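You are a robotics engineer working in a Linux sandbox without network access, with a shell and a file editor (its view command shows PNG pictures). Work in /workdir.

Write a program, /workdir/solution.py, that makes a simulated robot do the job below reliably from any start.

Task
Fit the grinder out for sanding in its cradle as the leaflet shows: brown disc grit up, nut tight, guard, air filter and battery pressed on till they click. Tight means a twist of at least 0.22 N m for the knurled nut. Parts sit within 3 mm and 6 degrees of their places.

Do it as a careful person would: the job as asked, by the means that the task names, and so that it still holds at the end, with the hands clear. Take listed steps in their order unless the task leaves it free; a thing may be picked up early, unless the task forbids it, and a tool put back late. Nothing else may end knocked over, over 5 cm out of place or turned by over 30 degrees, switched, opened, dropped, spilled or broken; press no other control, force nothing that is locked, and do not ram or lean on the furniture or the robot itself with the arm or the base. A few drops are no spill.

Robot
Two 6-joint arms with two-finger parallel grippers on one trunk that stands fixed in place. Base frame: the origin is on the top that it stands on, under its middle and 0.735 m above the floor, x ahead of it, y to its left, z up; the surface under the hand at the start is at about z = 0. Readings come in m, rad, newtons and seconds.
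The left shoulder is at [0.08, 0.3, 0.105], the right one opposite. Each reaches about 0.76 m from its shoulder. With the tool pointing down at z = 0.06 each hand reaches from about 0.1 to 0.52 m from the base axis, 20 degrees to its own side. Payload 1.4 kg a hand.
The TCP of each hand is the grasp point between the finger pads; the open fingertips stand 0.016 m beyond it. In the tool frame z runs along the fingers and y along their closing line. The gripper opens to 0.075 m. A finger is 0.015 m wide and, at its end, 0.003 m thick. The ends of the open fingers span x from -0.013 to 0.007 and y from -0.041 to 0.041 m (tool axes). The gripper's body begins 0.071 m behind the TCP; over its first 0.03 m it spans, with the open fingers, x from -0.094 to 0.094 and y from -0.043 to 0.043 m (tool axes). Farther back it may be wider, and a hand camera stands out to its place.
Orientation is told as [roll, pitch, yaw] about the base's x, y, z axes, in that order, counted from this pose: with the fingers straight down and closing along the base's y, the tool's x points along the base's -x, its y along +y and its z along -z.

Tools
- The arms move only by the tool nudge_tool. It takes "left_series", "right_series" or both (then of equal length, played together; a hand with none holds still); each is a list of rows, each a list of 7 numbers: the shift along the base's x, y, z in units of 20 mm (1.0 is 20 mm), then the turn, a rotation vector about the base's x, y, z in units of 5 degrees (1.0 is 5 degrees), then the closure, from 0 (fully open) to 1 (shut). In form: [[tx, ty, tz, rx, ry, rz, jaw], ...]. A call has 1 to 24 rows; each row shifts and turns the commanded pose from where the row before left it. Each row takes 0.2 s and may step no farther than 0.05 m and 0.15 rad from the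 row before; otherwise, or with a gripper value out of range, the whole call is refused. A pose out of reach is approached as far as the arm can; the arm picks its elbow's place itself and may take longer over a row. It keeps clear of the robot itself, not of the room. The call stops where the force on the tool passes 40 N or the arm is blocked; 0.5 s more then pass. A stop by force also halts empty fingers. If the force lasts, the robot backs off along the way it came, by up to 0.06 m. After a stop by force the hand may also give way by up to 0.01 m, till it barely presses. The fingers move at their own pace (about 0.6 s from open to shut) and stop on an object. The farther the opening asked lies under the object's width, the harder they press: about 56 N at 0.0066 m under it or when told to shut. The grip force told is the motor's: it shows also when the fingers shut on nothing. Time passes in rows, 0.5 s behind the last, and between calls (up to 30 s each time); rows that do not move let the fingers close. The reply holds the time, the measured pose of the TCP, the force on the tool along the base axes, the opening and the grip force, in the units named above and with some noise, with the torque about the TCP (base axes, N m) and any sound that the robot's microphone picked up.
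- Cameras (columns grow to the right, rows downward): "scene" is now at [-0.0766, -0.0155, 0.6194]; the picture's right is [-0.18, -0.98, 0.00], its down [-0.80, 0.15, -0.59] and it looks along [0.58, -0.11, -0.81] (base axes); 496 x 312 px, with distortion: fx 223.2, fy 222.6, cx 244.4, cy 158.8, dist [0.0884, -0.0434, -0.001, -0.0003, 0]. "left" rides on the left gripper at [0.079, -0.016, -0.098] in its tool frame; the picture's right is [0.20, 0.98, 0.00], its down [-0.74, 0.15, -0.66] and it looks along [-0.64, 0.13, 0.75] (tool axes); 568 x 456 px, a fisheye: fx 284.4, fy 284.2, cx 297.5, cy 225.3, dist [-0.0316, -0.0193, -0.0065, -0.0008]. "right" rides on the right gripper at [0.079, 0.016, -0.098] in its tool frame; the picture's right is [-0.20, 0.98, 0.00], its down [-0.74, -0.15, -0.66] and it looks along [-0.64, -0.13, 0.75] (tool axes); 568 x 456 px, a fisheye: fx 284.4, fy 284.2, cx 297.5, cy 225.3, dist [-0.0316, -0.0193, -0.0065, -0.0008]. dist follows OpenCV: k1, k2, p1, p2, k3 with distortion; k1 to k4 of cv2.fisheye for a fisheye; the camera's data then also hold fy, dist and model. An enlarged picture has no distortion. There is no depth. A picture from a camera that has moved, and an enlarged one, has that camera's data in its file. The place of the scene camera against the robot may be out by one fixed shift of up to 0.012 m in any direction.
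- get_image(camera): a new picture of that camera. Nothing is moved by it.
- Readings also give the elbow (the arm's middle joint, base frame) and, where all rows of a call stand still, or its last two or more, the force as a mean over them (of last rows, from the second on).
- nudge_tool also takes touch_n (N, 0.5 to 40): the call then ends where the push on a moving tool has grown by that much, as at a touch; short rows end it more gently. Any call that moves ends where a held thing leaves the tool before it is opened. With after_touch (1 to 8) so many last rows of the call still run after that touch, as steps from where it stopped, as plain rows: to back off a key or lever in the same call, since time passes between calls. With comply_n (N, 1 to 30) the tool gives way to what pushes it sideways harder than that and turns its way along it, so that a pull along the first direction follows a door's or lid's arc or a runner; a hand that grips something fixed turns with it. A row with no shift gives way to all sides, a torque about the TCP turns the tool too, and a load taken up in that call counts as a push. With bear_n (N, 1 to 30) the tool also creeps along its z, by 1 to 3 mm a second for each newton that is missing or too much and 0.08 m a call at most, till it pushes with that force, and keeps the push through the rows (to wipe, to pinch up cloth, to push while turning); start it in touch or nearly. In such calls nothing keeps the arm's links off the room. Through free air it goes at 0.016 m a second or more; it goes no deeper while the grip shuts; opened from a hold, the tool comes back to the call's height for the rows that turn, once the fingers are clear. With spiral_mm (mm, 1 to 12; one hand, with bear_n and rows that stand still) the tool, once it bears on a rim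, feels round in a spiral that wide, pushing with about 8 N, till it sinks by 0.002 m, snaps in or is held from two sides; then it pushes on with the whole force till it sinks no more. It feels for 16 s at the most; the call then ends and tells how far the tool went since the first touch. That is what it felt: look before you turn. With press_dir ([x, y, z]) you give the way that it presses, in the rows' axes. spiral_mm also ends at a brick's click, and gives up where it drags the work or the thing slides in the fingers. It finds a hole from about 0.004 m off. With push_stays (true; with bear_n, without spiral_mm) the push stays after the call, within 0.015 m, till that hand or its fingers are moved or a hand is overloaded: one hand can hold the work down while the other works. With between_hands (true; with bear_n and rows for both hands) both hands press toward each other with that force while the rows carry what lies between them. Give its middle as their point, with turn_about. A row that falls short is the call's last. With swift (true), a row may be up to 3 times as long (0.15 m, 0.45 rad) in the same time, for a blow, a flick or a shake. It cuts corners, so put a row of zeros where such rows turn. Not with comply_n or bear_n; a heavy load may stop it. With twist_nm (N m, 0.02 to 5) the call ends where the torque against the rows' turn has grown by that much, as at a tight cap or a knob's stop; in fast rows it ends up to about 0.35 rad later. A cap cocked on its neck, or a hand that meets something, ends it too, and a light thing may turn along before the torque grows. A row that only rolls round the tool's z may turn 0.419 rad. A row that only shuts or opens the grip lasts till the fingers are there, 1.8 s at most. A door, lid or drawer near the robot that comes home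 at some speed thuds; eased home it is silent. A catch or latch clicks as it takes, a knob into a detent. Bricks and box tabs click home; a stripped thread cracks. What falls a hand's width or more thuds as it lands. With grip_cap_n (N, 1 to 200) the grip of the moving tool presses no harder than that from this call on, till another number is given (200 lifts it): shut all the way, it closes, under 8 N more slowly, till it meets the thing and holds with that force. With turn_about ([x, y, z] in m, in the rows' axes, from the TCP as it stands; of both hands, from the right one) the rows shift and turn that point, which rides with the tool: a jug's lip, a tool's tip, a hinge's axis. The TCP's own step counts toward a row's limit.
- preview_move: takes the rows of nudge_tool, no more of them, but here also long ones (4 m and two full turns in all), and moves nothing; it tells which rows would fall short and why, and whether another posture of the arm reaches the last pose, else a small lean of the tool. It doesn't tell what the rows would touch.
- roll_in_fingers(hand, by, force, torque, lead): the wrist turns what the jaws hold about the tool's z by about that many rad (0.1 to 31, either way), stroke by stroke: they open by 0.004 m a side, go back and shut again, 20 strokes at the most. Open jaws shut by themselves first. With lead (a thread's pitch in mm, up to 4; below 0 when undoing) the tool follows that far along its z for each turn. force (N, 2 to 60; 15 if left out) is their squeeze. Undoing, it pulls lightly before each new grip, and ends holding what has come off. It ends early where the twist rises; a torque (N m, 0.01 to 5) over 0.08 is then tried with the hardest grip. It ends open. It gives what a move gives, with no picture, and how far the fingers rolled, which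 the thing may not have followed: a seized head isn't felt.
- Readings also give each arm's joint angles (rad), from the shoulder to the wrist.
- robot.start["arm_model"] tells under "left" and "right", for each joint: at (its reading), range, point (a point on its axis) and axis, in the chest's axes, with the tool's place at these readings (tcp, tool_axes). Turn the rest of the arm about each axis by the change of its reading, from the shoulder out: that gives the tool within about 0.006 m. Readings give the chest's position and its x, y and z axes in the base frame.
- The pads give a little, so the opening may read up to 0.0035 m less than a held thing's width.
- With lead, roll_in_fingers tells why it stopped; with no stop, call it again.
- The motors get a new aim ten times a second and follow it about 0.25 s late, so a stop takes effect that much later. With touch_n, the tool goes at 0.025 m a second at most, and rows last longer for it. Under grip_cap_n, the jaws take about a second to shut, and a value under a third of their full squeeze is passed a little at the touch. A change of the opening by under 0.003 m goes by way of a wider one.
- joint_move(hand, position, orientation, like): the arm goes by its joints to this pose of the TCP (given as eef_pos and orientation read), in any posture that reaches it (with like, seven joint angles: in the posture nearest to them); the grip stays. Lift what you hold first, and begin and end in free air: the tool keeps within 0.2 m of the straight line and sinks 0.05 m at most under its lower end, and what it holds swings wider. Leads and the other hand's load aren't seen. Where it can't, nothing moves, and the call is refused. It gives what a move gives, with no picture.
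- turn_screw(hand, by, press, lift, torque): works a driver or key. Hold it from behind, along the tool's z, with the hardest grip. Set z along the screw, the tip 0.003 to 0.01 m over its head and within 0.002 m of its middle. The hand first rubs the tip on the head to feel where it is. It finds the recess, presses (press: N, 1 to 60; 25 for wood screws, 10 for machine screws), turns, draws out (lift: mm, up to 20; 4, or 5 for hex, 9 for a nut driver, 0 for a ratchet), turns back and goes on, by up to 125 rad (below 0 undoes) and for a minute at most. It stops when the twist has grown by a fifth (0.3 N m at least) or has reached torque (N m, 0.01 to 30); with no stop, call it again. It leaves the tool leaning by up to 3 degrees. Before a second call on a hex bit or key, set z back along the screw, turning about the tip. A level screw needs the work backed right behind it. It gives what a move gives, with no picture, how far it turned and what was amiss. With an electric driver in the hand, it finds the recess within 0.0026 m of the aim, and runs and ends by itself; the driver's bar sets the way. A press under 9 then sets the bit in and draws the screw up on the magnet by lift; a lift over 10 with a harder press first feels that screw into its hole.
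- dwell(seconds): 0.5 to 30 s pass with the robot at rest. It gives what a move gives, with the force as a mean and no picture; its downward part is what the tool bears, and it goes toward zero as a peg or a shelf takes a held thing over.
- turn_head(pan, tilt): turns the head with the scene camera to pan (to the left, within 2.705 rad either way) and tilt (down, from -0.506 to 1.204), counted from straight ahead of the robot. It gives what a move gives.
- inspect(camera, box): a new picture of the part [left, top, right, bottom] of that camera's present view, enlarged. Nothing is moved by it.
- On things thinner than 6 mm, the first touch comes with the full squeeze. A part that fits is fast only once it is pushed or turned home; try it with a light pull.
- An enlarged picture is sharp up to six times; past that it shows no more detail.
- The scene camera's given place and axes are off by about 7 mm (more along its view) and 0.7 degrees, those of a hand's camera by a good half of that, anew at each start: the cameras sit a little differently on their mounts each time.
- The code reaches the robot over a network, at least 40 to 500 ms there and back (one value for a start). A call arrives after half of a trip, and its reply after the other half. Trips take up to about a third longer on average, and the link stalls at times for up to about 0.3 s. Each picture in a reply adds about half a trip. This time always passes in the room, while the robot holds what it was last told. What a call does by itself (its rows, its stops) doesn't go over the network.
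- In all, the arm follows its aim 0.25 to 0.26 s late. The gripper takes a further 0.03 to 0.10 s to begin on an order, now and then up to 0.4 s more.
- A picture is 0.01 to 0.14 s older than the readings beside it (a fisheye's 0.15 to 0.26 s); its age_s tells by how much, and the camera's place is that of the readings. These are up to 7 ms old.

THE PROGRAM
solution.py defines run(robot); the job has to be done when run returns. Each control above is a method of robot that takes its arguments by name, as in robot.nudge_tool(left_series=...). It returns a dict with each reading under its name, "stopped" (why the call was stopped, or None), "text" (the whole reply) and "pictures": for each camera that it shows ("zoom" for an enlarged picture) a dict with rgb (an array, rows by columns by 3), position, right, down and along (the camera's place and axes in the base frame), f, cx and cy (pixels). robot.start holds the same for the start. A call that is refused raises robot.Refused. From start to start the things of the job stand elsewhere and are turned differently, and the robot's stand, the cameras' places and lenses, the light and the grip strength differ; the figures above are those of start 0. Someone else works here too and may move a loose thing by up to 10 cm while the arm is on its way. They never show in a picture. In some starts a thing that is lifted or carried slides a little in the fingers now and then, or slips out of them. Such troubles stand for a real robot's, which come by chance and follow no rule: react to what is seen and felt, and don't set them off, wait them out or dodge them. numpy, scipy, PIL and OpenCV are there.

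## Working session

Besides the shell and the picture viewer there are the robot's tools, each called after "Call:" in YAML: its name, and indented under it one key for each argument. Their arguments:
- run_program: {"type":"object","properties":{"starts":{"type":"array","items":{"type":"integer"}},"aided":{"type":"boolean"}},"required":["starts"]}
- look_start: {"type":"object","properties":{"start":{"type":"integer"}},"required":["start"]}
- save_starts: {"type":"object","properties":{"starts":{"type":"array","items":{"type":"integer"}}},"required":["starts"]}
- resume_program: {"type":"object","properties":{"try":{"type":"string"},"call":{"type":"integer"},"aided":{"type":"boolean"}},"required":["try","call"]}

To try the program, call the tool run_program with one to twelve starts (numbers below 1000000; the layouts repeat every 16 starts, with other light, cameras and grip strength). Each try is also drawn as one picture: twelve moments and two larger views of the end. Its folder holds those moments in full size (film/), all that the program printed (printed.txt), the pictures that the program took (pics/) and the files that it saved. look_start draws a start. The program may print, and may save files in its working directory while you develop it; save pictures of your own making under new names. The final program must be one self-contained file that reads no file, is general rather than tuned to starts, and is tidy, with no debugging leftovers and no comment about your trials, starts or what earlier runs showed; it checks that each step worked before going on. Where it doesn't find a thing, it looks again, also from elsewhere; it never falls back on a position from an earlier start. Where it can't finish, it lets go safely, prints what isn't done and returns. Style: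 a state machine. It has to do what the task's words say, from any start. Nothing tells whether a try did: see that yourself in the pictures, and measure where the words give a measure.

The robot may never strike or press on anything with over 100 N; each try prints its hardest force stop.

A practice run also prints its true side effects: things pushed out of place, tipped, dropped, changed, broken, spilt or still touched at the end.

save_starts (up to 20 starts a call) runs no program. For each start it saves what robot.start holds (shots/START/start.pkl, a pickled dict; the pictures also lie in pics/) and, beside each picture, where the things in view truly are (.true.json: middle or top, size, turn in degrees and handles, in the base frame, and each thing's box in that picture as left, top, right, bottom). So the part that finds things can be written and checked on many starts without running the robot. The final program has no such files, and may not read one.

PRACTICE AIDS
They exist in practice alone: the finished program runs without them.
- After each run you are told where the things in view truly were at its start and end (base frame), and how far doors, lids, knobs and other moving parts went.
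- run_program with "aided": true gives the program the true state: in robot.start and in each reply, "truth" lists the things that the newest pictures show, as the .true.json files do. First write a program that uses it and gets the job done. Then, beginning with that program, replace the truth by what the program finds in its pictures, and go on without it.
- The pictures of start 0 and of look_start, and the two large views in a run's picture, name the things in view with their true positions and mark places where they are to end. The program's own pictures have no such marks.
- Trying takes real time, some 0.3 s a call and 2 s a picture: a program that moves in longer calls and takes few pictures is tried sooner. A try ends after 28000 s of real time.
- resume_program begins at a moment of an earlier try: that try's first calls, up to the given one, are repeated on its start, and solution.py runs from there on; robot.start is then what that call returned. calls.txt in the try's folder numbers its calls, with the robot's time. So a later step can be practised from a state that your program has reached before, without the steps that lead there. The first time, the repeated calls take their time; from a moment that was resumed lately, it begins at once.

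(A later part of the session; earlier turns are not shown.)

```bash
cd /workdir; cat src/60_arms.py src/70_eyes.py
```

```text
# ---------------------------------------------------------------------------------------------------------------------
# Moving the arms
# ---------------------------------------------------------------------------------------------------------------------

STIFFNESS = np.array([60, 60, 60, 30, 8, 8])
LEAST_MOTION = np.array([8, 10, 12, 16, 16, 20]) * 1e-3
SWINGING, BRISK, STEADY, SLOW = 0.045, 0.035, 0.012, 0.004


class Setback(Exception):
    """A step did not go as planned."""


def friction(q):
    """By how much each joint trails its aim as it goes; the shoulder does so the more, the more it bears."""
    return np.array([7, max(9, 16 + 19 * np.sin(q[1])), 17.5, 17.5, 14.5, 13.5]) * 1e-3


def yielding(side, q, point):
    """By how much the joints' aims have to lead for each newton that is to push down through a point."""
    return -np.r_[EZ, np.cross(point, EZ)] @ joint_twists(side, q) / STIFFNESS


class Arms:
    """Each joint trails its aim by its friction, against its way of going, and by a sag that is measured on the go."""

    def __init__(self, robot, world):
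        self.robot, self.world = robot, world
        self.read(robot.start)
        self.aim = {side: tool_reading(robot.start, side) for side in SIDES}
        self.opening = dict(world.gap)
        self.going = {side: np.zeros(6) for side in SIDES}
        self.sag = {side: np.zeros(6) for side in SIDES}
        self.clicks, self.strayed = 0, set()

    def read(self, reply):
        self.reply = reply
        for side in SIDES:
            self.world.read_arm(side, joint_angles(side, tool_reading(reply, side)), reply[side + "_finger_gap"])

    def row(self, side, aim, opening):
        turned = Rotation.from_matrix(aim[:3, :3] @ self.aim[side][:3, :3].T).as_rotvec()
        moved, self.aim[side] = aim[:3, 3] - self.aim[side][:3, 3], aim
        self.opening[side] = opening
        return [*map(float, moved / 0.02), *map(float, turned / (5 * DEG)), float(np.clip(1 - opening / FULL_GAP, 0, 1))]

    def play(self, side, aims, openings=None, **options):
        """Sends the aims as rows; tells why the call was stopped, if it was."""
        openings = np.broadcast_to(self.opening[side] if openings is None else openings, len(aims))
        for first in range(0, len(aims), 24):
            before, rows = self.aim[side], [self.row(side, *pair) for pair in list(zip(aims, openings))[first:first + 24]]
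            try:
                self.read(self.robot.nudge_tool(**{side + "_series": rows}, **options))
            except self.robot.Refused as refusal:
                self.aim[side] = before
                raise Setback(f"a move was refused ({refusal})") from refusal
            self.clicks += any(sound in self.reply["text"] for sound in ("click", "snap"))
            if self.reply["stopped"] or "out of reach" in self.reply["text"]:
                self.aim[side], self.going[side] = tool_reading(self.reply, side), np.zeros(6)
                self.strayed.add(side)
            if self.reply["stopped"]:
                return self.reply["stopped"]
        return None

    def aims_for(self, side, points, pace, push=0.0):
        """Aims that lead the arm along a true joint path, easing in and out, while the tool pushes down."""
        path = dense(np.asarray(points), 0.002) - self.world.joint_error(side)
        tools = tool_pose(side, path)
        turned = Rotation.from_matrix(tools[1:, :3, :3] @ np.swapaxes(tools[:-1, :3, :3], 1, 2)).magnitude()
        rows = np.maximum(norm(np.diff(path, axis=0) * JOINT_REACH, axis=1) / pace, turned / min(3 * pace + 0.005, 0.135))
        rows = np.r_[0, np.cumsum(np.maximum(rows, norm(np.diff(tools[:, :3, 3], axis=0), axis=1) / pace))]
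        count = int(np.ceil(rows[-1])) + 2
        speeds = np.minimum(1, np.minimum((np.arange(count) + 1) / 2, (count - np.arange(count)) / 3))
        marks = np.cumsum(speeds) / speeds.sum() * rows[-1]
        aims, turning_point = [], path[0]
        for q in np.array([np.interp(marks, rows, joint) for joint in path.T]).T:
            moves = np.abs(q - turning_point) > 0.0015
            self.going[side] = np.where(moves, np.sign(q - turning_point), self.going[side])
            turning_point = np.where(moves, q, turning_point)
            lead = self.sag[side] + friction(q) * self.going[side] + push * yielding(side, q, tool_pose(side, q)[:3, 3])
            aim = tool_pose(side, np.clip(q + lead, JOINT_LOW + 0.01, JOINT_HIGH - 0.01))
            last = aims[-1] if aims else self.aim[side]
            step = to_twist(inverse(last) @ aim)
            parts = int(max(norm(step[:3]) / 0.047, norm(step[3:]) / 0.143)) + 1
            aims += [between(last, aim, (k + 1) / parts) for k in range(parts)]
        return aims

    def measure_sag(self, side, moved=True):
        q = self.world.joints[side]
        sag = joint_angles(side, self.aim[side]) - q - friction(q) * self.going[side]
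        self.sag[side] = np.where(moved & np.isfinite(sag) & (self.going[side] != 0), sag, self.sag[side])

    def follow(self, side, points, pace=BRISK, opening=None, free=True, push=0.0, **options):
        """Follows a true joint path from where the arm is. After a free move the sag is measured anew."""
        if not np.isfinite(points).all():
            raise Setback("a pose is out of reach")
        before = self.world.joints[side]
        aims = self.aims_for(side, [self.world.true_joints(side), *points], pace, push)
        stopped = self.play(side, aims, opening, **options)
        if free and not stopped:
            went = np.abs(np.diff([before, *(np.array(points) - self.world.joint_error(side))], axis=0)).max(0)
            self.measure_sag(side, went > 0.6 * LEAST_MOTION)
        return stopped

    def straight(self, side, start, goal):
        """The true joint path along the straight way between two tool poses."""
        step = to_twist(inverse(start) @ goal)
        count = int(max(norm(step[:3]) / 0.01, norm(step[3:]) / 0.05)) + 1
        return joint_angles(side, np.array([between(start, goal, (k + 1) / count) for k in range(count)]))

    def glide(self, side, goal, pace=STEADY, **options):
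        return self.follow(side, self.straight(side, self.world.pose(side), goal), pace, **options)

    def run_up(self, side, goal, way):
        """The joint angles from which every joint has a definite way to go as the tool comes along this vector."""
        end = joint_angles(side, goal)
        motion = end - joint_angles(side, shift(*-way) @ goal)
        direction = np.where(np.abs(motion) > 0.002, np.sign(motion), np.where(self.going[side] < 0, -1, 1))
        return end - direction * np.maximum(np.abs(motion), LEAST_MOTION)

    def settle(self, side, goal, way=-0.008 * EZ):
        """Comes to a pose exactly. Friction bars small corrections, so it backs off and comes in again."""
        start, end = self.run_up(side, goal, way), joint_angles(side, goal)
        before = self.world.true_joints(side)
        aims = self.aims_for(side, [before, start], STEADY) + self.aims_for(side, [start, end], SLOW)
        if self.play(side, aims):
            raise Setback("the hand was stopped")
        self.measure_sag(side)

    def home_in(self, side, goal, way=-0.008 * EZ):
        for _ in range(3):
            self.settle(side, goal, way)
            if norm((self.world.pose(side) - goal)[:3, 3]) < 0.002:
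                break

    def renew_aim(self, side):
        """A stop leaves the robot with an aim that is not known exactly; in free air, this gives it a known one."""
        if side in self.strayed:
            aim = self.aim[side] = tool_reading(self.reply, side)
            with suppress(self.robot.Refused):
                self.read(self.robot.joint_move(hand=side, position=list(map(float, aim[:3, 3])), like=list(self.reply[side + "_joint angles"]),
                                                orientation=list(self.reply[side + "_orientation"])))
                self.going[side] = np.zeros(6)
                self.strayed.remove(side)

    def bear(self, side, aim, point, forces):
        """From an aim on, pushes down through a point with one of the forces in each row."""
        leads = np.outer(forces, yielding(side, self.world.true_joints(side), point))
        return self.play(side, tool_pose(side, joint_angles(side, aim) + leads))

    def jaws(self, side, opening, **options):
        return self.play(side, [self.aim[side]], opening, **options)


# ---------------------------------------------------------------------------------------------------------------------
# Looking
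# ---------------------------------------------------------------------------------------------------------------------

CELL = 0.006
TABLE = np.stack(np.meshgrid(np.arange(0.0, 0.66, CELL), np.arange(-0.72, 0.66, CELL), [0.0], indexing="ij"), -1)[:, :, 0]
BENCH = (TABLE[..., 0] > 0.11) | (np.abs(np.abs(TABLE[..., 1]) - 0.3) > 0.11)
WORK_AREA = BENCH & (np.abs(TABLE[..., 0] - 0.32) < 0.26) & (np.abs(TABLE[..., 1] + 0.05) < 0.6)
STAND_TOP = 0.06
LEAFLET_WIDTH = 0.44
FAIR_FIND, SURE_FIND = 0.83, 0.95
TILE = np.array([180, 113])


@dataclass
class Kind:
    shape: Shape
    level: float = 0.0
    symmetry: int = 1

    @property
    def yaws(self):
        return np.arange(0, 360 / self.symmetry, 10) * DEG if self.symmetry else np.zeros(1)


# In the order in which they are sought: what is found masks the places that it hides. Symmetry 0 means round.
KINDS = {
    "grinder": Kind(grinder_shape()),
    "pad": Kind(pad_shape(), STAND_TOP, 0),
    "blue disc": Kind(disc_shape("blue"), STAND_TOP, 0),
    "disc": Kind(disc_shape("brown"), STAND_TOP, 0),
    "battery": Kind(battery_shape()),
    "guard": Kind(guard_shape()),
    "filter": Kind(filter_shape(), symmetry=2),
    "nut": Kind(nut_shape(), symmetry=0),
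    "flange": Kind(flange_shape(), symmetry=0),
}


class Eyes:
    def __init__(self, robot, world):
        self.robot, self.world = robot, world
        self.lens = {}
        self.unseen = WORK_AREA.copy()

    def mount_hand_camera(self, side, reply):
        """Takes the camera's given place on the hand and corrects it by a picture of the fingers."""
        data = reply["pictures"][side]
        self.lens[side] = Picture(side, data)
        mount = inverse(tool_reading(reply, side)) @ camera_pose(data)
        self.world.put(side + " camera", mount, spread((2.5, 2.5, 6), 0.3), side)
        self.world.observe(self.lens[side], side)

    def mount_scene_camera(self):
        self.robot.turn_head(pan=0.0, tilt=0.95)
        data = self.robot.get_image(camera="scene")["pictures"]["scene"]
        self.lens["scene"] = Picture("scene", data)
        self.world.put("scene camera", camera_pose(data), spread((6, 6, 12), 0.6))

    def whole(self, camera):
        return Picture(camera, self.robot.get_image(camera=camera)["pictures"][camera])

    def enlarged(self, camera, box):
        return Picture(camera, self.robot.inspect(camera=camera, box=[int(v) for v in box])["pictures"]["zoom"])

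    def close_up(self, camera, points):
        """A picture of these points of the room, enlarged where that can be done."""
        lens, X = self.lens[camera], carry(inverse(self.world.eye(camera)), points)
        u = lens.project(X[lens.shows(X)])
        if len(u) < 0.3 * len(X):
            return self.whole(camera)
        middle, half = (u.min(0) + u.max(0)) / 2, np.ptp(u, axis=0) / 2
        if camera == "scene":
            half = max(*((half + 5) / lens.size), 1 / 12) * lens.size
            return self.enlarged(camera, np.r_[np.maximum(middle - half, 0), np.minimum(middle + half, lens.size)])
        half = max(half.max() + 14, 48)
        corners = np.clip(middle + half * np.array(lattice((-1, 1), (-1, 1))), 0, lens.size)
        if norm(corners - lens.centre, axis=1).max() > 0.97 * lens.focal[0]:
            return self.whole(camera)
        return self.enlarged(camera, np.r_[corners[0], corners[-1]])

    def points_of(self, name):
        return carry(self.world.pose(name), self.world.shapes[name].skin)

    def share_in_view(self, camera, points, but=()):
        view = self.world.eye(camera)
        X = carry(inverse(view), points)
        return np.mean(self.lens[camera].shows(X) & ~self.world.hider(view, but, camera)(X))

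    def in_view(self, picture, points):
        view = self.world.eye(picture.camera)
        X = carry(inverse(view), points.reshape(-1, 3))
        shown = picture.shows(X)
        shown[shown] = ~self.world.hider(view, own=picture.camera)(X[shown])
        if picture.camera in SIDES:
            shown &= X[:, 1] < 0.25 * X[:, 2]
        return X.reshape(points.shape), shown.reshape(points.shape[:-1])

    def scene_survey(self):
        """A sharp picture of those parts of the table that are unseen so far and now in the scene camera's view."""
        lens = self.lens["scene"]
        X, shown = self.in_view(lens, TABLE[self.unseen])
        if shown.sum() < 60:
            return None
        u = lens.project(X[shown])
        low, high = np.maximum(u.min(0) - (15, 35), 0), np.minimum(u.max(0) + 15, lens.size)
        counts = np.maximum(1, np.ceil((high - low - 8) / (TILE - 8))).astype(int)
        corners = [np.minimum(corner, lens.size - TILE)
                   for corner in product(*(np.linspace(a, b, n) for a, b, n in zip(low, high - TILE, counts)))]
        wanted = [corner for corner in corners if ((u > corner) & (u < corner + TILE + 15)).all(1).sum() > 10]
        return Picture.joined([self.enlarged("scene", np.r_[corner, corner + TILE]) for corner in wanted or corners])

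    def viewpoints(self, planner, points):
        """Sides and arm postures from which a hand's camera shows these points, the most telling first."""
        cells, views = points[::len(points) // 200 + 1], []
        for side, target in product(SIDES, cells[::len(cells) // 6 + 1]):
            tools = np.array([shift(*target) @ pointing(heading * DEG, tilt * DEG) @ shift(0.02, 0, -back)
                              for heading in range(0, 360, 30) for tilt, back in ((10, 0.15), (25, 0.18), (40, 0.21))])
            Q = joint_angles(side, tools)
            for q in Q[planner.clearance(side, Q, FULL_GAP, planner.obstacles()) > 0.02]:
                twin = self.world.copy()
                twin.joints[side] = q - twin.joint_error(side)
                X, shown = Eyes(None, twin).in_view(self.lens[side], cells)
                views.append(((shown & self.sharp(self.lens[side], X)).mean(), side, q))
        return [(side, q) for share, side, q in sorted(views, key=lambda view: -view[0]) if share > 0]

    @staticmethod
    def sharp(picture, X):
        return norm(X, axis=-1) < 0.0016 * picture.focal[0]

    def search(self, picture, names):
        """Looks for these things all over the picture and adds those that it finds to the world."""
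        X, shown = self.in_view(picture, TABLE[::3, ::3])
        if not shown.any():
            return
        colours = picture.colour_layers(X[shown])
        if "leaflet" not in self.world.shapes and picture.camera == "scene":
            self.find_leaflet(picture, colours["white"])
        for name in names:
            self.find(picture, colours, name)
        X, shown = self.in_view(picture, TABLE + 0.006 * EZ)
        self.unseen &= cv2.erode((shown & self.sharp(picture, X)).astype(np.uint8), np.ones((3, 3))) == 0
        self.drop_taken_cells()

    def lose(self, name):
        """The thing is not where it was thought to be: its surroundings count as unseen again."""
        self.unseen = WORK_AREA & (norm((TABLE - self.world.pose(name)[:3, 3])[..., :2], axis=2) < 0.13)
        self.world.forget(name)

    def drop_taken_cells(self):
        """No part can have its middle right next to another thing's foot."""
        for name, shape in self.world.shapes.items():
            cells = carry(inverse(self.world.pose(name)), TABLE[self.unseen] + 0.005 * EZ)
            self.unseen[self.unseen] = shape.distance(cells, 0.02) > 0.012

    def find_leaflet(self, picture, white):
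        """Its foot is the near edge of the large white patches at the back of the table."""
        X, shown = self.in_view(picture, TABLE)
        mask = (picture.value_at(white, picture.project(X)) > 0.5) & shown & (TABLE[..., 0] > 0.4)
        _, labels, sizes, _ = cv2.connectedComponentsWithStats(mask.astype(np.uint8))
        mask &= sizes[labels, cv2.CC_STAT_AREA] > 80
        columns = np.flatnonzero(mask.any(0))
        if len(columns) < 30:
            return
        edge = TABLE[mask.argmax(0)[columns], columns]
        yaw = min(np.arange(-20, 21) * DEG, key=lambda a: np.median(
            np.abs((depth := edge @ turn(2, a)[:3, 0]) - np.percentile(depth, 30))))
        depth, across = (edge @ turn(2, yaw)[:3, :2]).T
        front = np.percentile(depth, 30)
        across = across[np.abs(depth - front) < 0.03]
        foot = turn(2, yaw) @ shift(front - CELL, (across.min() + across.max()) / 2)
        width = LEAFLET_WIDTH + abs(LEAFLET_WIDTH - np.ptp(across))
        self.world.add("leaflet", leaflet_shape(width / MM + 15), foot, spread(0.1, 0.1))

    def spots(self, picture, colours, kind):
        """The places at which the thing's colour patches, at its best yaw, stand out most."""
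        shares = np.ones((len(kind.yaws), *TABLE.shape[:2]), np.float32)
        for colour, points in kind.shape.patches:
            share, heights = np.zeros_like(shares), (points[:, 2] / 0.015).round()
            for points_there in (points[heights == height] for height in set(heights)):
                X, shown = self.in_view(picture, TABLE + (kind.level + points_there[:, 2].mean()) * EZ)
                layer = picture.value_at(colours[colour], picture.project(X)) * (shown & BENCH)
                layer = np.pad(cv2.GaussianBlur(layer, (0, 0), 0.7), 40)
                for k, yaw in enumerate(kind.yaws):
                    for i, j in 40 + (carry(turn(2, yaw), points_there)[:, :2] / CELL).round().astype(int):
                        share[k] += layer[i:i + len(TABLE), j:j + TABLE.shape[1]] / len(points)
            shares *= (share + 0.05) ** (1 / len(kind.shape.patches))
        share = shares.max(0)
        share -= cv2.GaussianBlur(share, (0, 0), 1.2 * min(kind.shape.reach, 0.06) / CELL)
        peaks = np.argwhere((share == cv2.dilate(share, np.ones((7, 7)))) & (share > 0.1))
        return [TABLE[i, j] for i, j in sorted(peaks, key=lambda peak: -share[tuple(peak)])[:4 if kind.symmetry else 15]]

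    @staticmethod
    def colour_shares(picture, colours, shape, T, hidden, steps):
        """For each colour patch of a shape at pose T in the camera's frame and each shift, the share that shows."""
        shares = []
        for colour, patch in shape.patches:
            patch = patch[~hidden(carry(T, patch))]
            X = carry(T, patch + steps[:, None])
            shares.append(picture.value_at(colours[colour], picture.project(X)).sum(1) / max(1, len(patch)))
        return np.array(shares)

    def lays(self, picture, colours, kind, spot):
        """The few poses near a spot that best explain colours and edges."""
        view = self.world.eye(picture.camera)
        hidden = self.world.hider(view, own=picture.camera)
        steps = np.array(lattice(*[np.linspace(-0.014, 0.014, 15)] * 2, [0.0]))
        scores, poses = np.zeros(len(kind.yaws)), [None] * len(kind.yaws)
        for k, yaw in enumerate(kind.yaws):
            T = shift(*spot[:2], kind.level) @ turn(2, yaw)
            u, normals, rates = picture.edges_of(kind.shape, inverse(view) @ T, hidden, most=120)
            if len(u) < 25:
                continue
            blur = 2.5 if 0.002 * norm(rates[:, :, :2], axis=1).mean() < 5 else 4.0
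            edges = picture.edge_match(u + np.einsum("nai,ki->kna", rates[:, :, :3], steps), normals, blur)
            shares = self.colour_shares(picture, colours, kind.shape, inverse(view) @ T, hidden, steps)
            score = np.where(shares[0] > 0.3, edges + 0.3 * shares[0] + 0.15 * shares[1:].sum(0), 0)
            scores[k], poses[k] = score.max(), T @ shift(*steps[score.argmax()])
        peaks = (scores >= np.max([np.roll(scores, k) for k in (-2, -1, 1, 2)], 0)) & (scores > 0.75 * scores.max())
        return [poses[k] for k in np.argsort(-scores) if peaks[k]][:3]

    def rate(self, picture, colours, name, T):
        """How well the thing fits the picture from this pose on; zero if it does not."""
        world, shape = self.world.copy(), KINDS[name].shape
        world.put_seen(picture.camera, name, shape, T)
        fit = world.observe(picture, name)
        T = world.relative(name, picture.camera + " camera")[0]
        whole = picture.edges_of(shape, T, lambda X: np.zeros(len(X), bool))[0]
        hidden = world.hider(world.eye(picture.camera), (name,), picture.camera)
        shares = self.colour_shares(picture, colours, shape, T, hidden, np.zeros((1, 3)))[:, 0]
        if fit.quality < GOOD_FIT or fit.count < 0.45 * len(whole) or shares[0] < 0.3:
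            return 0.0
        return fit.quality + 0.3 * shares.mean()

    def find(self, picture, colours, name):
        world, kind, best = self.world, KINDS[name], (0.0, None)
        world.forget(name)
        for spot in self.spots(picture, colours, kind):
            if best[0] < SURE_FIND:
                rated = [(self.rate(picture, colours, name, T), T) for T in self.lays(picture, colours, kind, spot)]
                best = max([best, *rated], key=lambda pair: pair[0])
        if best[0] < FAIR_FIND:
            return
        world.put_seen(picture.camera, name, kind.shape, best[1])
        world.observe(picture, name)
        if name == "grinder":
            world.loosen(name, spread((0, 0, 0.2), (0.7, 0.2, 0)))
            world.add("cradle", cradle_shape(), np.eye(4), spread((6, 1.5, 0.3), (0.5, 0.3, 0.6)), name)
            world.observe(picture, "cradle")
            world.attach("cradle", None)
        elif kind.level:
            world.add(name + " stand", stand_shape(), shift(z=-kind.level), spread((1, 1, 0.1), 0.1), name)
            world.attach(name + " stand", None)
```

```bash
cd /workdir; cat src/30_vision.py src/40_world.py
```

```text
# ---------------------------------------------------------------------------------------------------------------------
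# Pictures, and fitting shapes to them
# ---------------------------------------------------------------------------------------------------------------------

# Middle and spread of each colour against the table's, in log(red / green), log(blue / green) and log(brightness).
COLOURS = {
    "dark": ((-0.14, 0.4, -0.95), (0.16, 0.3, 0.4)),
    "purple": ((-0.01, 0.73, -0.45), (0.12, 0.15, 0.45)),
    "grey": ((0.0, 0.21, -0.1), (0.22, 0.12, 0.45)),
    "gold": ((0.17, -0.85, -0.5), (0.14, 0.33, 0.5)),
    "orange": ((0.43, -0.38, -0.17), (0.12, 0.22, 0.45)),
    "red": ((1.0, 0.34, -0.1), (0.28, 0.18, 0.45)),
    "brown": ((0.2, 0.08, -0.09), (0.07, 0.09, 0.35)),
    "blue": ((-0.45, 0.61, 0.1), (0.14, 0.17, 0.45)),
    "white": ((-0.17, 0.28, 0.5), (0.09, 0.11, 0.28)),
}


def camera_pose(data):
    axes = Rotation.from_matrix(np.array([data["right"], data["down"], data["along"]]).T)
    return pose(data["position"], axes.as_matrix())


class Picture:
    """A camera's picture and its lens. Points are given in the camera's frame."""

    def __init__(self, camera, data):
        self.camera, self.rgb, self.model, self.dist = camera, data["rgb"], data.get("model"), data.get("dist")
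        self.focal, self.centre = np.array([data["f"], data.get("fy", data["f"])]), np.array([data["cx"], data["cy"]])
        self.size = np.array(self.rgb.shape[1::-1])
        self.log = np.log(cv2.GaussianBlur(self.rgb.astype(np.float32), (0, 0), 0.8) + 25)
        self.covered = np.ones(self.rgb.shape[:2], bool)
        self._directed = None

    @classmethod
    def joined(cls, tiles):
        """One picture out of enlarged ones from the same camera pose."""
        focal = np.mean([tile.focal[0] for tile in tiles])
        low = np.min([-tile.centre / tile.focal for tile in tiles], 0) * focal
        high = np.max([(tile.size - tile.centre) / tile.focal for tile in tiles], 0) * focal
        size = tuple((high - low).astype(int))
        rgb, covered = np.zeros((*size[::-1], 3), np.uint8), np.zeros(size[::-1], bool)
        for tile in tiles:
            scale = focal / tile.focal
            warp = np.c_[np.diag(scale), -low - scale * tile.centre]
            inside = cv2.warpAffine(np.full(tile.rgb.shape[:2], 255, np.uint8), warp, size) == 255
            rgb[inside] = cv2.warpAffine(tile.rgb, warp, size, flags=cv2.INTER_CUBIC)[inside]
            covered |= inside
        whole = cls(tiles[0].camera, {"rgb": rgb, "f": focal, "cx": -low[0], "cy": -low[1]})
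        whole.covered = cv2.erode(covered.astype(np.uint8), np.ones((7, 7))) > 0
        return whole

    def project(self, X):
        side, k = X[..., :2], self.dist
        if self.model == "fisheye":
            angle = np.minimum(np.arctan2(norm(side, axis=-1), X[..., 2]), 1.3)[..., None]
            side = unit(side) * angle * np.polyval([*k[3::-1], 1], angle ** 2)
        else:
            side = side / np.maximum(X[..., 2:], MM)
        if self.model == "radial":
            r2 = np.minimum((side ** 2).sum(-1, keepdims=True), 2.2)
            skew = np.array([k[3], k[2]])
            side = side * (np.polyval([k[4], k[1], k[0], 1], r2) + 2 * (side @ skew)[..., None]) + skew * r2
        return side * self.focal + self.centre

    def value_at(self, layer, u):
        u = np.clip(u + 0.5, 0, self.size - 1).astype(int)
        return layer[..., u[..., 1], u[..., 0]]

    def shows(self, X):
        u = self.project(X)
        return ((u > 3) & (u < self.size - 4)).all(-1) & (unit(X)[..., 2] > 0.47) & self.value_at(self.covered, u)

    def edges_of(self, shape, T, hidden, most=2000):
        """The visible edge samples of a shape at pose T: pixels, pixel normals, and the pixels' rates by its twist."""
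        eye = inverse(T)[:3, 3]
        X, normal, facing, outline = shape.contour(eye)
        k = np.flatnonzero(facing & self.shows(carry(T, X)))
        k = k[::len(k) // (2 * most) + 1]
        k = k[~shape.hides(eye, X[k] + 0.0004 * normal[k] * outline[k, None])]
        k = k[~hidden(carry(T, X[k]))]
        u = self.project(carry(T, X[k]))
        rate = np.stack([(self.project(carry(T, X[k] + 1e-5 * axis)) - u) / 1e-5 for axis in np.eye(3)], 2)
        along = unit(np.einsum("nij,nj->ni", rate, shape.direction[k]))
        return u, along[:, ::-1] * (-1, 1), np.concatenate([rate, np.cross(X[k, None], rate)], 2)

    def edge_layers(self, blur):
        """For eight directions, how much more edge there is near each pixel than in its surroundings."""
        if self._directed is None:
            gx, gy = cv2.Sobel(self.log, cv2.CV_32F, 1, 0) / 4, cv2.Sobel(self.log, cv2.CV_32F, 0, 1) / 4
            xx, xy, yy = (5 * (a * b).mean(2) - 4 * a.mean(2) * b.mean(2) for a, b in ((gx, gx), (gx, gy), (gy, gy)))
            strength, angle = (xx + yy) / (xx + yy + 0.01), 0.5 * np.arctan2(2 * xy, xx - yy)
            self._directed = {0: [strength * np.cos(angle - k * np.pi / 8) ** 12 for k in range(8)]}
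        if blur not in self._directed:
            layers = (np.sqrt(cv2.GaussianBlur(a, (0, 0), blur) * blur / 2 + 0.01) for a in self._directed[0])
            self._directed[blur] = np.array([a - 0.8 * cv2.blur(a, (int(6 * blur + 9),) * 2) for a in layers])
        return self._directed[blur]

    def edge_match(self, U, normals, blur):
        """How well each of the sets of edge pixels U lies on edges of the right direction."""
        direction = np.round(np.arctan2(normals[:, 1], normals[:, 0]) / np.pi * 8).astype(int) % 8
        U = np.clip(U + 0.5, 0, self.size - 1).astype(int)
        return self.edge_layers(blur)[direction, U[..., 1], U[..., 0]].mean(-1)

    def edges_across(self, u, normals, reach):
        """The offsets and weights of the four strongest edges along each normal."""
        steps, along = np.arange(-reach - 2, reach + 3)[:, None], normals[:, None, ::-1] * (-1, 1)
        grids = [(u[:, None] + steps * normals[:, None] + k * along).astype(np.float32) for k in range(-2, 3)]
        profile = np.mean([cv2.remap(self.log, grid, None, cv2.INTER_LINEAR, borderMode=cv2.BORDER_REPLICATE)
                           for grid in grids], 0)
        slope = profile[:, 2:] - profile[:, :-2]
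        strength = np.sqrt((slope ** 2).mean(2) + 4 * slope.var(2))
        before, here, after = strength[:, :-2], strength[:, 1:-1], strength[:, 2:]
        peaks = np.where((here >= before) & (here > after), here, 0)
        best = np.arange(len(u))[:, None], np.argsort(-peaks, 1)[:, :4]
        fine = 0.5 * (before - after)[best] / np.minimum((before - 2 * here + after)[best], -1e-9)
        peaks = peaks[best]
        weights = peaks ** 2 / (peaks ** 2 + 0.06 ** 2) * np.sqrt(peaks / (peaks[:, :1] + 1e-9))
        return best[1] - reach + np.clip(fine, -1, 1), weights

    def tints(self):
        log = np.log(cv2.GaussianBlur(self.rgb.astype(np.float32), (0, 0), 1.0) + 8)
        return np.dstack([log[..., 0] - log[..., 1], log[..., 2] - log[..., 1], log.mean(2)])

    def colour_layers(self, table):
        """For each colour, how well each pixel has it; the points given lie on the bare table."""
        tints = self.tints()
        tints -= np.median(self.value_at(np.moveaxis(tints, 2, 0), self.project(table)), 1)
        return {name: np.exp(-0.125 * (((tints - np.float32(middle)) / np.float32(spread)) ** 2).sum(2) ** 2)
                for name, (middle, spread) in COLOURS.items()}


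def pixel_spread(rates, covariance):
    return np.sqrt(np.einsum("nai,ij,naj->n", rates, covariance, rates).mean() / 2)


def rough_fit(picture, u, normals, rates, covariance):
    """Cross-entropy search for the twist that lays the edges best on the picture."""
    random = np.random.default_rng(0)
    some = random.permutation(len(u))[:300]
    u, normals, rates = u[some], normals[some], rates[some]
    prior, mean = np.linalg.inv(covariance), np.zeros(6)
    for count in (2000, 600, 600, 600, 600):
        blur = min((1.5, 2.5, 4.0, 7.0), key=lambda b: abs(b - pixel_spread(rates, covariance) / 4))
        twists = np.vstack([mean, random.multivariate_normal(mean, covariance, count, method="eigh")])
        scores = picture.edge_match(u + np.einsum("nai,ki->kna", rates, twists), normals, blur)
        best = twists[np.argsort(0.002 * (twists @ prior * twists).sum(1) - scores)[:30]]
        mean, covariance = best[:8].mean(0), np.cov(best.T) + 0.15 * covariance
    return best[0]


@dataclass
class Fit:
    """What a picture tells about a twist, in information form; quality is the share of the edges that were found."""
    quality: float = 0.0
    count: int = 0
    information: np.ndarray = None
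    pull: np.ndarray = None


def fit_edges(picture, shape, T, covariance, hidden):
    """Fits the shape, expected at pose T in the camera's frame with this covariance of its twist."""
    twist, prior, fit = np.zeros(6), np.linalg.inv(covariance), Fit()
    u, normals, rates = picture.edges_of(shape, T, hidden)
    if len(u) < 15:
        return fit
    if pixel_spread(rates, covariance) > 2.0:
        twist = rough_fit(picture, u, normals, rates, covariance)
    for widening in (4.0, 2.0, 1.0):
        u, normals, rates = picture.edges_of(shape, T @ from_twist(twist), hidden)
        if len(u) < 15:
            return Fit()
        per_mm = norm(rates[:, :, :3], axis=(1, 2)) * MM / np.sqrt(2)
        blur, error = np.maximum(0.7, 0.17 * per_mm), np.hypot(0.35, 0.22 * per_mm)
        offsets, weights = picture.edges_across(u, normals, int(2 * widening * np.median(blur)) + 2)
        J = np.einsum("na,nai->ni", normals, rates)
        offsets = offsets + (J @ twist)[:, None]
        for narrowing in (1.4, 1.2, 1.0, 1.0):
            likely = weights * np.exp(-0.5 * ((offsets - (J @ twist)[:, None]).T / (blur * widening * narrowing)).T ** 2)
            found = likely.sum(1) / (likely.sum(1) + 0.15)
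            target = (likely * offsets).sum(1) / (likely.sum(1) + 1e-12)
            # Neighbouring samples share their errors, so a whole fit counts only as a few independent ones.
            weight = found / error ** 2 * min(0.3, (40 if widening > 1 else 16) / (found.sum() + 1e-9))
            fit = Fit(found.mean(), len(u), J.T @ (J * weight[:, None]), J.T @ (weight * target))
            twist = np.linalg.solve(prior + fit.information, fit.pull)
    return fit


# ---------------------------------------------------------------------------------------------------------------------
# What is known about the room: a Kalman filter over the things' poses and the errors of the arms and cameras
# ---------------------------------------------------------------------------------------------------------------------

JOINT_OFFSET = np.array([12, 12, 12, 25, 30, 40]) * 1e-3
JOINT_SLACK = np.array([3.0, 2.0, 2.0, 3.5, 3.5, 3.5]) * 1e-3
FAIR_FIT, GOOD_FIT, SURE_FIT = 0.42, 0.55, 0.74


def spread(shifts, turns):
    """The covariance of a twist, from its deviations in mm and in degrees."""
    return np.diag(np.r_[np.broadcast_to(shifts, 3) * MM, np.broadcast_to(turns, 3) * DEG] ** 2)


class World:
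    """Each unknown is a pose against its parent, or a set of six joint errors. The hands are frames too."""

    def __init__(self):
        self.value, self.parent, self.slot, self.shapes = {}, {}, {}, {}
        self.covariance = np.zeros((0, 0))
        self.joints, self.gap = {}, {}
        for side in SIDES:
            self.put(side + " offset", np.zeros(6), np.diag(JOINT_OFFSET ** 2))
            self.put(side + " slack", np.zeros(6), np.diag(JOINT_SLACK ** 2))

    def copy(self):
        twin = copy.copy(self)
        twin.__dict__ = {name: value.copy() for name, value in vars(self).items()}
        return twin

    def put(self, name, value, covariance, parent=None):
        if name not in self.slot:
            self.slot[name] = slice(len(self.covariance), len(self.covariance) + 6)
            self.covariance = np.pad(self.covariance, (0, 6))
        k = self.slot[name]
        self.value[name], self.parent[name] = value, parent
        self.covariance[k, :] = self.covariance[:, k] = 0
        self.covariance[k, k] = covariance

    def add(self, name, shape, T, covariance, parent=None):
        self.put(name, T, covariance, parent)
        self.shapes[name] = shape

    def put_seen(self, camera, name, shape, T):
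        """Adds a thing that lies at rest where the camera shows it; its place shares the camera's error."""
        self.add(name, shape, inverse(self.eye(camera)) @ T, spread((8, 8, 20), 5), camera + " camera")
        self.attach(name, None)
        self.rest(name, T)

    def rest(self, name, T):
        """Takes in that the thing has the height and the lean of pose T."""
        now, H = self.relative(name, None)
        H = np.kron(np.eye(2), now[:3, :3]) @ H
        flat = np.diag(np.r_[0, 0, 1 / (0.2 * MM), 1 / (0.15 * DEG), 1 / (0.15 * DEG), 0] ** 2)
        lean = np.cross(now[:3, :3] @ T[2, :3], EZ)
        self.update(H, flat, flat @ np.r_[T[:3, 3] - now[:3, 3], lean])

    def forget(self, name):
        self.shapes.pop(name, None)

    def loosen(self, name, covariance):
        self.covariance[self.slot[name], self.slot[name]] += covariance

    def read_arm(self, side, joints, gap):
        """Takes new readings; the slack in the joints is drawn anew the farther they have gone."""
        moved = np.abs(joints - self.joints.get(side, joints))
        keep, k = np.exp(-moved.sum() / 1.5 - np.minimum(moved, 0.01) * 20), self.slot[side + " slack"]
        self.value[side + " slack"] = self.value[side + " slack"] * keep
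        self.covariance[k, :] *= keep[:, None]
        self.covariance[:, k] *= keep
        self.covariance[k, k] += np.diag((1 - keep ** 2) * JOINT_SLACK ** 2)
        self.joints[side], self.gap[side] = joints, gap

    def joint_error(self, side):
        return self.value[side + " offset"] + self.value[side + " slack"]

    def true_joints(self, side):
        return self.joints[side] + self.joint_error(side)

    def frame(self, name):
        """A frame's pose, and the rates of its twist about the base frame's origin by all unknowns."""
        J = np.zeros((6, len(self.covariance)))
        if name is None:
            return np.eye(4), J
        if name in SIDES:
            q = self.true_joints(name)
            J[:, self.slot[name + " offset"]] = J[:, self.slot[name + " slack"]] = joint_twists(name, q)
            return tool_pose(name, q), J
        T, J = self.frame(self.parent[name])
        T = T @ self.value[name]
        J[:, self.slot[name]] = adjoint(T)
        return T, J

    def pose(self, name):
        return self.frame(name)[0]

    def relative(self, name, base):
        """The pose of one frame in another, and the rates of its own twist."""
        (T, J), (B, K) = self.frame(name), self.frame(base)
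        return inverse(B) @ T, adjoint(inverse(T)) @ (J - K)

    def attach(self, name, parent):
        """From now on the thing moves with this parent."""
        T, H = self.relative(name, parent)
        change = np.eye(len(self.covariance))
        change[self.slot[name]] = H
        self.value[name], self.parent[name], self.covariance = T, parent, change @ self.covariance @ change.T

    def update(self, H, information, pull):
        gain = self.covariance @ H.T @ np.linalg.inv(np.eye(6) + information @ H @ self.covariance @ H.T)
        step = gain @ pull
        self.covariance -= gain @ information @ H @ self.covariance
        self.covariance = (self.covariance + self.covariance.T) / 2
        for name, k in self.slot.items():
            value = self.value[name]
            self.value[name] = value + step[k] if value.ndim == 1 else value @ from_twist(step[k])

    def shape(self, name):
        return hand_shape(round(self.gap[name] / MM * 5) / 5) if name in SIDES else self.shapes[name]

    def arm_balls(self, side):
        frames = link_frames(side, self.true_joints(side))
        return np.vstack([np.c_[carry(frames[link], balls[:, :3]), balls[:, 3]] for link, balls in LINK_BALLS.items()])

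    def hider(self, view, but=(), own=None):
        """A test for points in the frame of a camera at pose view: which are hidden by the things or the robot."""
        frames = [(self.shape(name), inverse(self.pose(name)) @ view)
                  for name in (*SIDES, *self.shapes) if name not in but]
        balls = [self.arm_balls(side) for side in SIDES if side != own]
        for side in SIDES.keys() - {own}:
            camera = hand_balls(side, 0)[-8:]
            balls.append(np.c_[carry(self.pose(side), camera[:, :3]), camera[:, 3]])
        balls = np.vstack(balls)
        centres, radii = carry(inverse(view), balls[:, :3]), balls[:, 3]

        def hidden(X):
            along = unit(X) @ centres.T
            crossed = ((centres ** 2).sum(1) - along ** 2 < radii ** 2) & (along > 0) & (along < norm(X, axis=1)[:, None])
            result = crossed.any(1)
            for shape, T in frames:
                result[~result] = shape.hides(T[:3, 3], carry(T, X[~result]))
            return result

        return hidden

    def eye(self, camera):
        return self.pose(camera + " camera")

    def fit(self, picture, name):
        T, H = self.relative(name, picture.camera + " camera")
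        hidden = self.hider(self.eye(picture.camera), (name,), picture.camera)
        return fit_edges(picture, self.shape(name), T, H @ self.covariance @ H.T + spread(0.05, 0.02), hidden), H

    def observe(self, picture, name, needed=FAIR_FIT):
        """Fits one thing, or a hand's fingers, to the picture and learns from that if the fit is good enough."""
        fit, H = self.fit(picture, name)
        if fit.quality >= needed:
            self.update(H, fit.information, fit.pull)
        return fit

    def track(self, picture, name, upsets, needed=FAIR_FIT):
        """Like observe, for a thing that may have been shifted; upsets are covariances, from the least on."""
        fits = []
        for upset in upsets:
            twin = self.copy()
            twin.loosen(name, upset)
            fits.append(twin.fit(picture, name))
            if fits[0][0].quality > SURE_FIT:
                break
        best = max(fit.quality for fit, _ in fits)
        (fit, H), upset = next(pair for pair in zip(fits, upsets) if pair[0][0].quality >= best - 0.04)
        if fit.quality >= needed:
            self.loosen(name, upset)
            self.update(H, fit.information, fit.pull)
        return fit
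```

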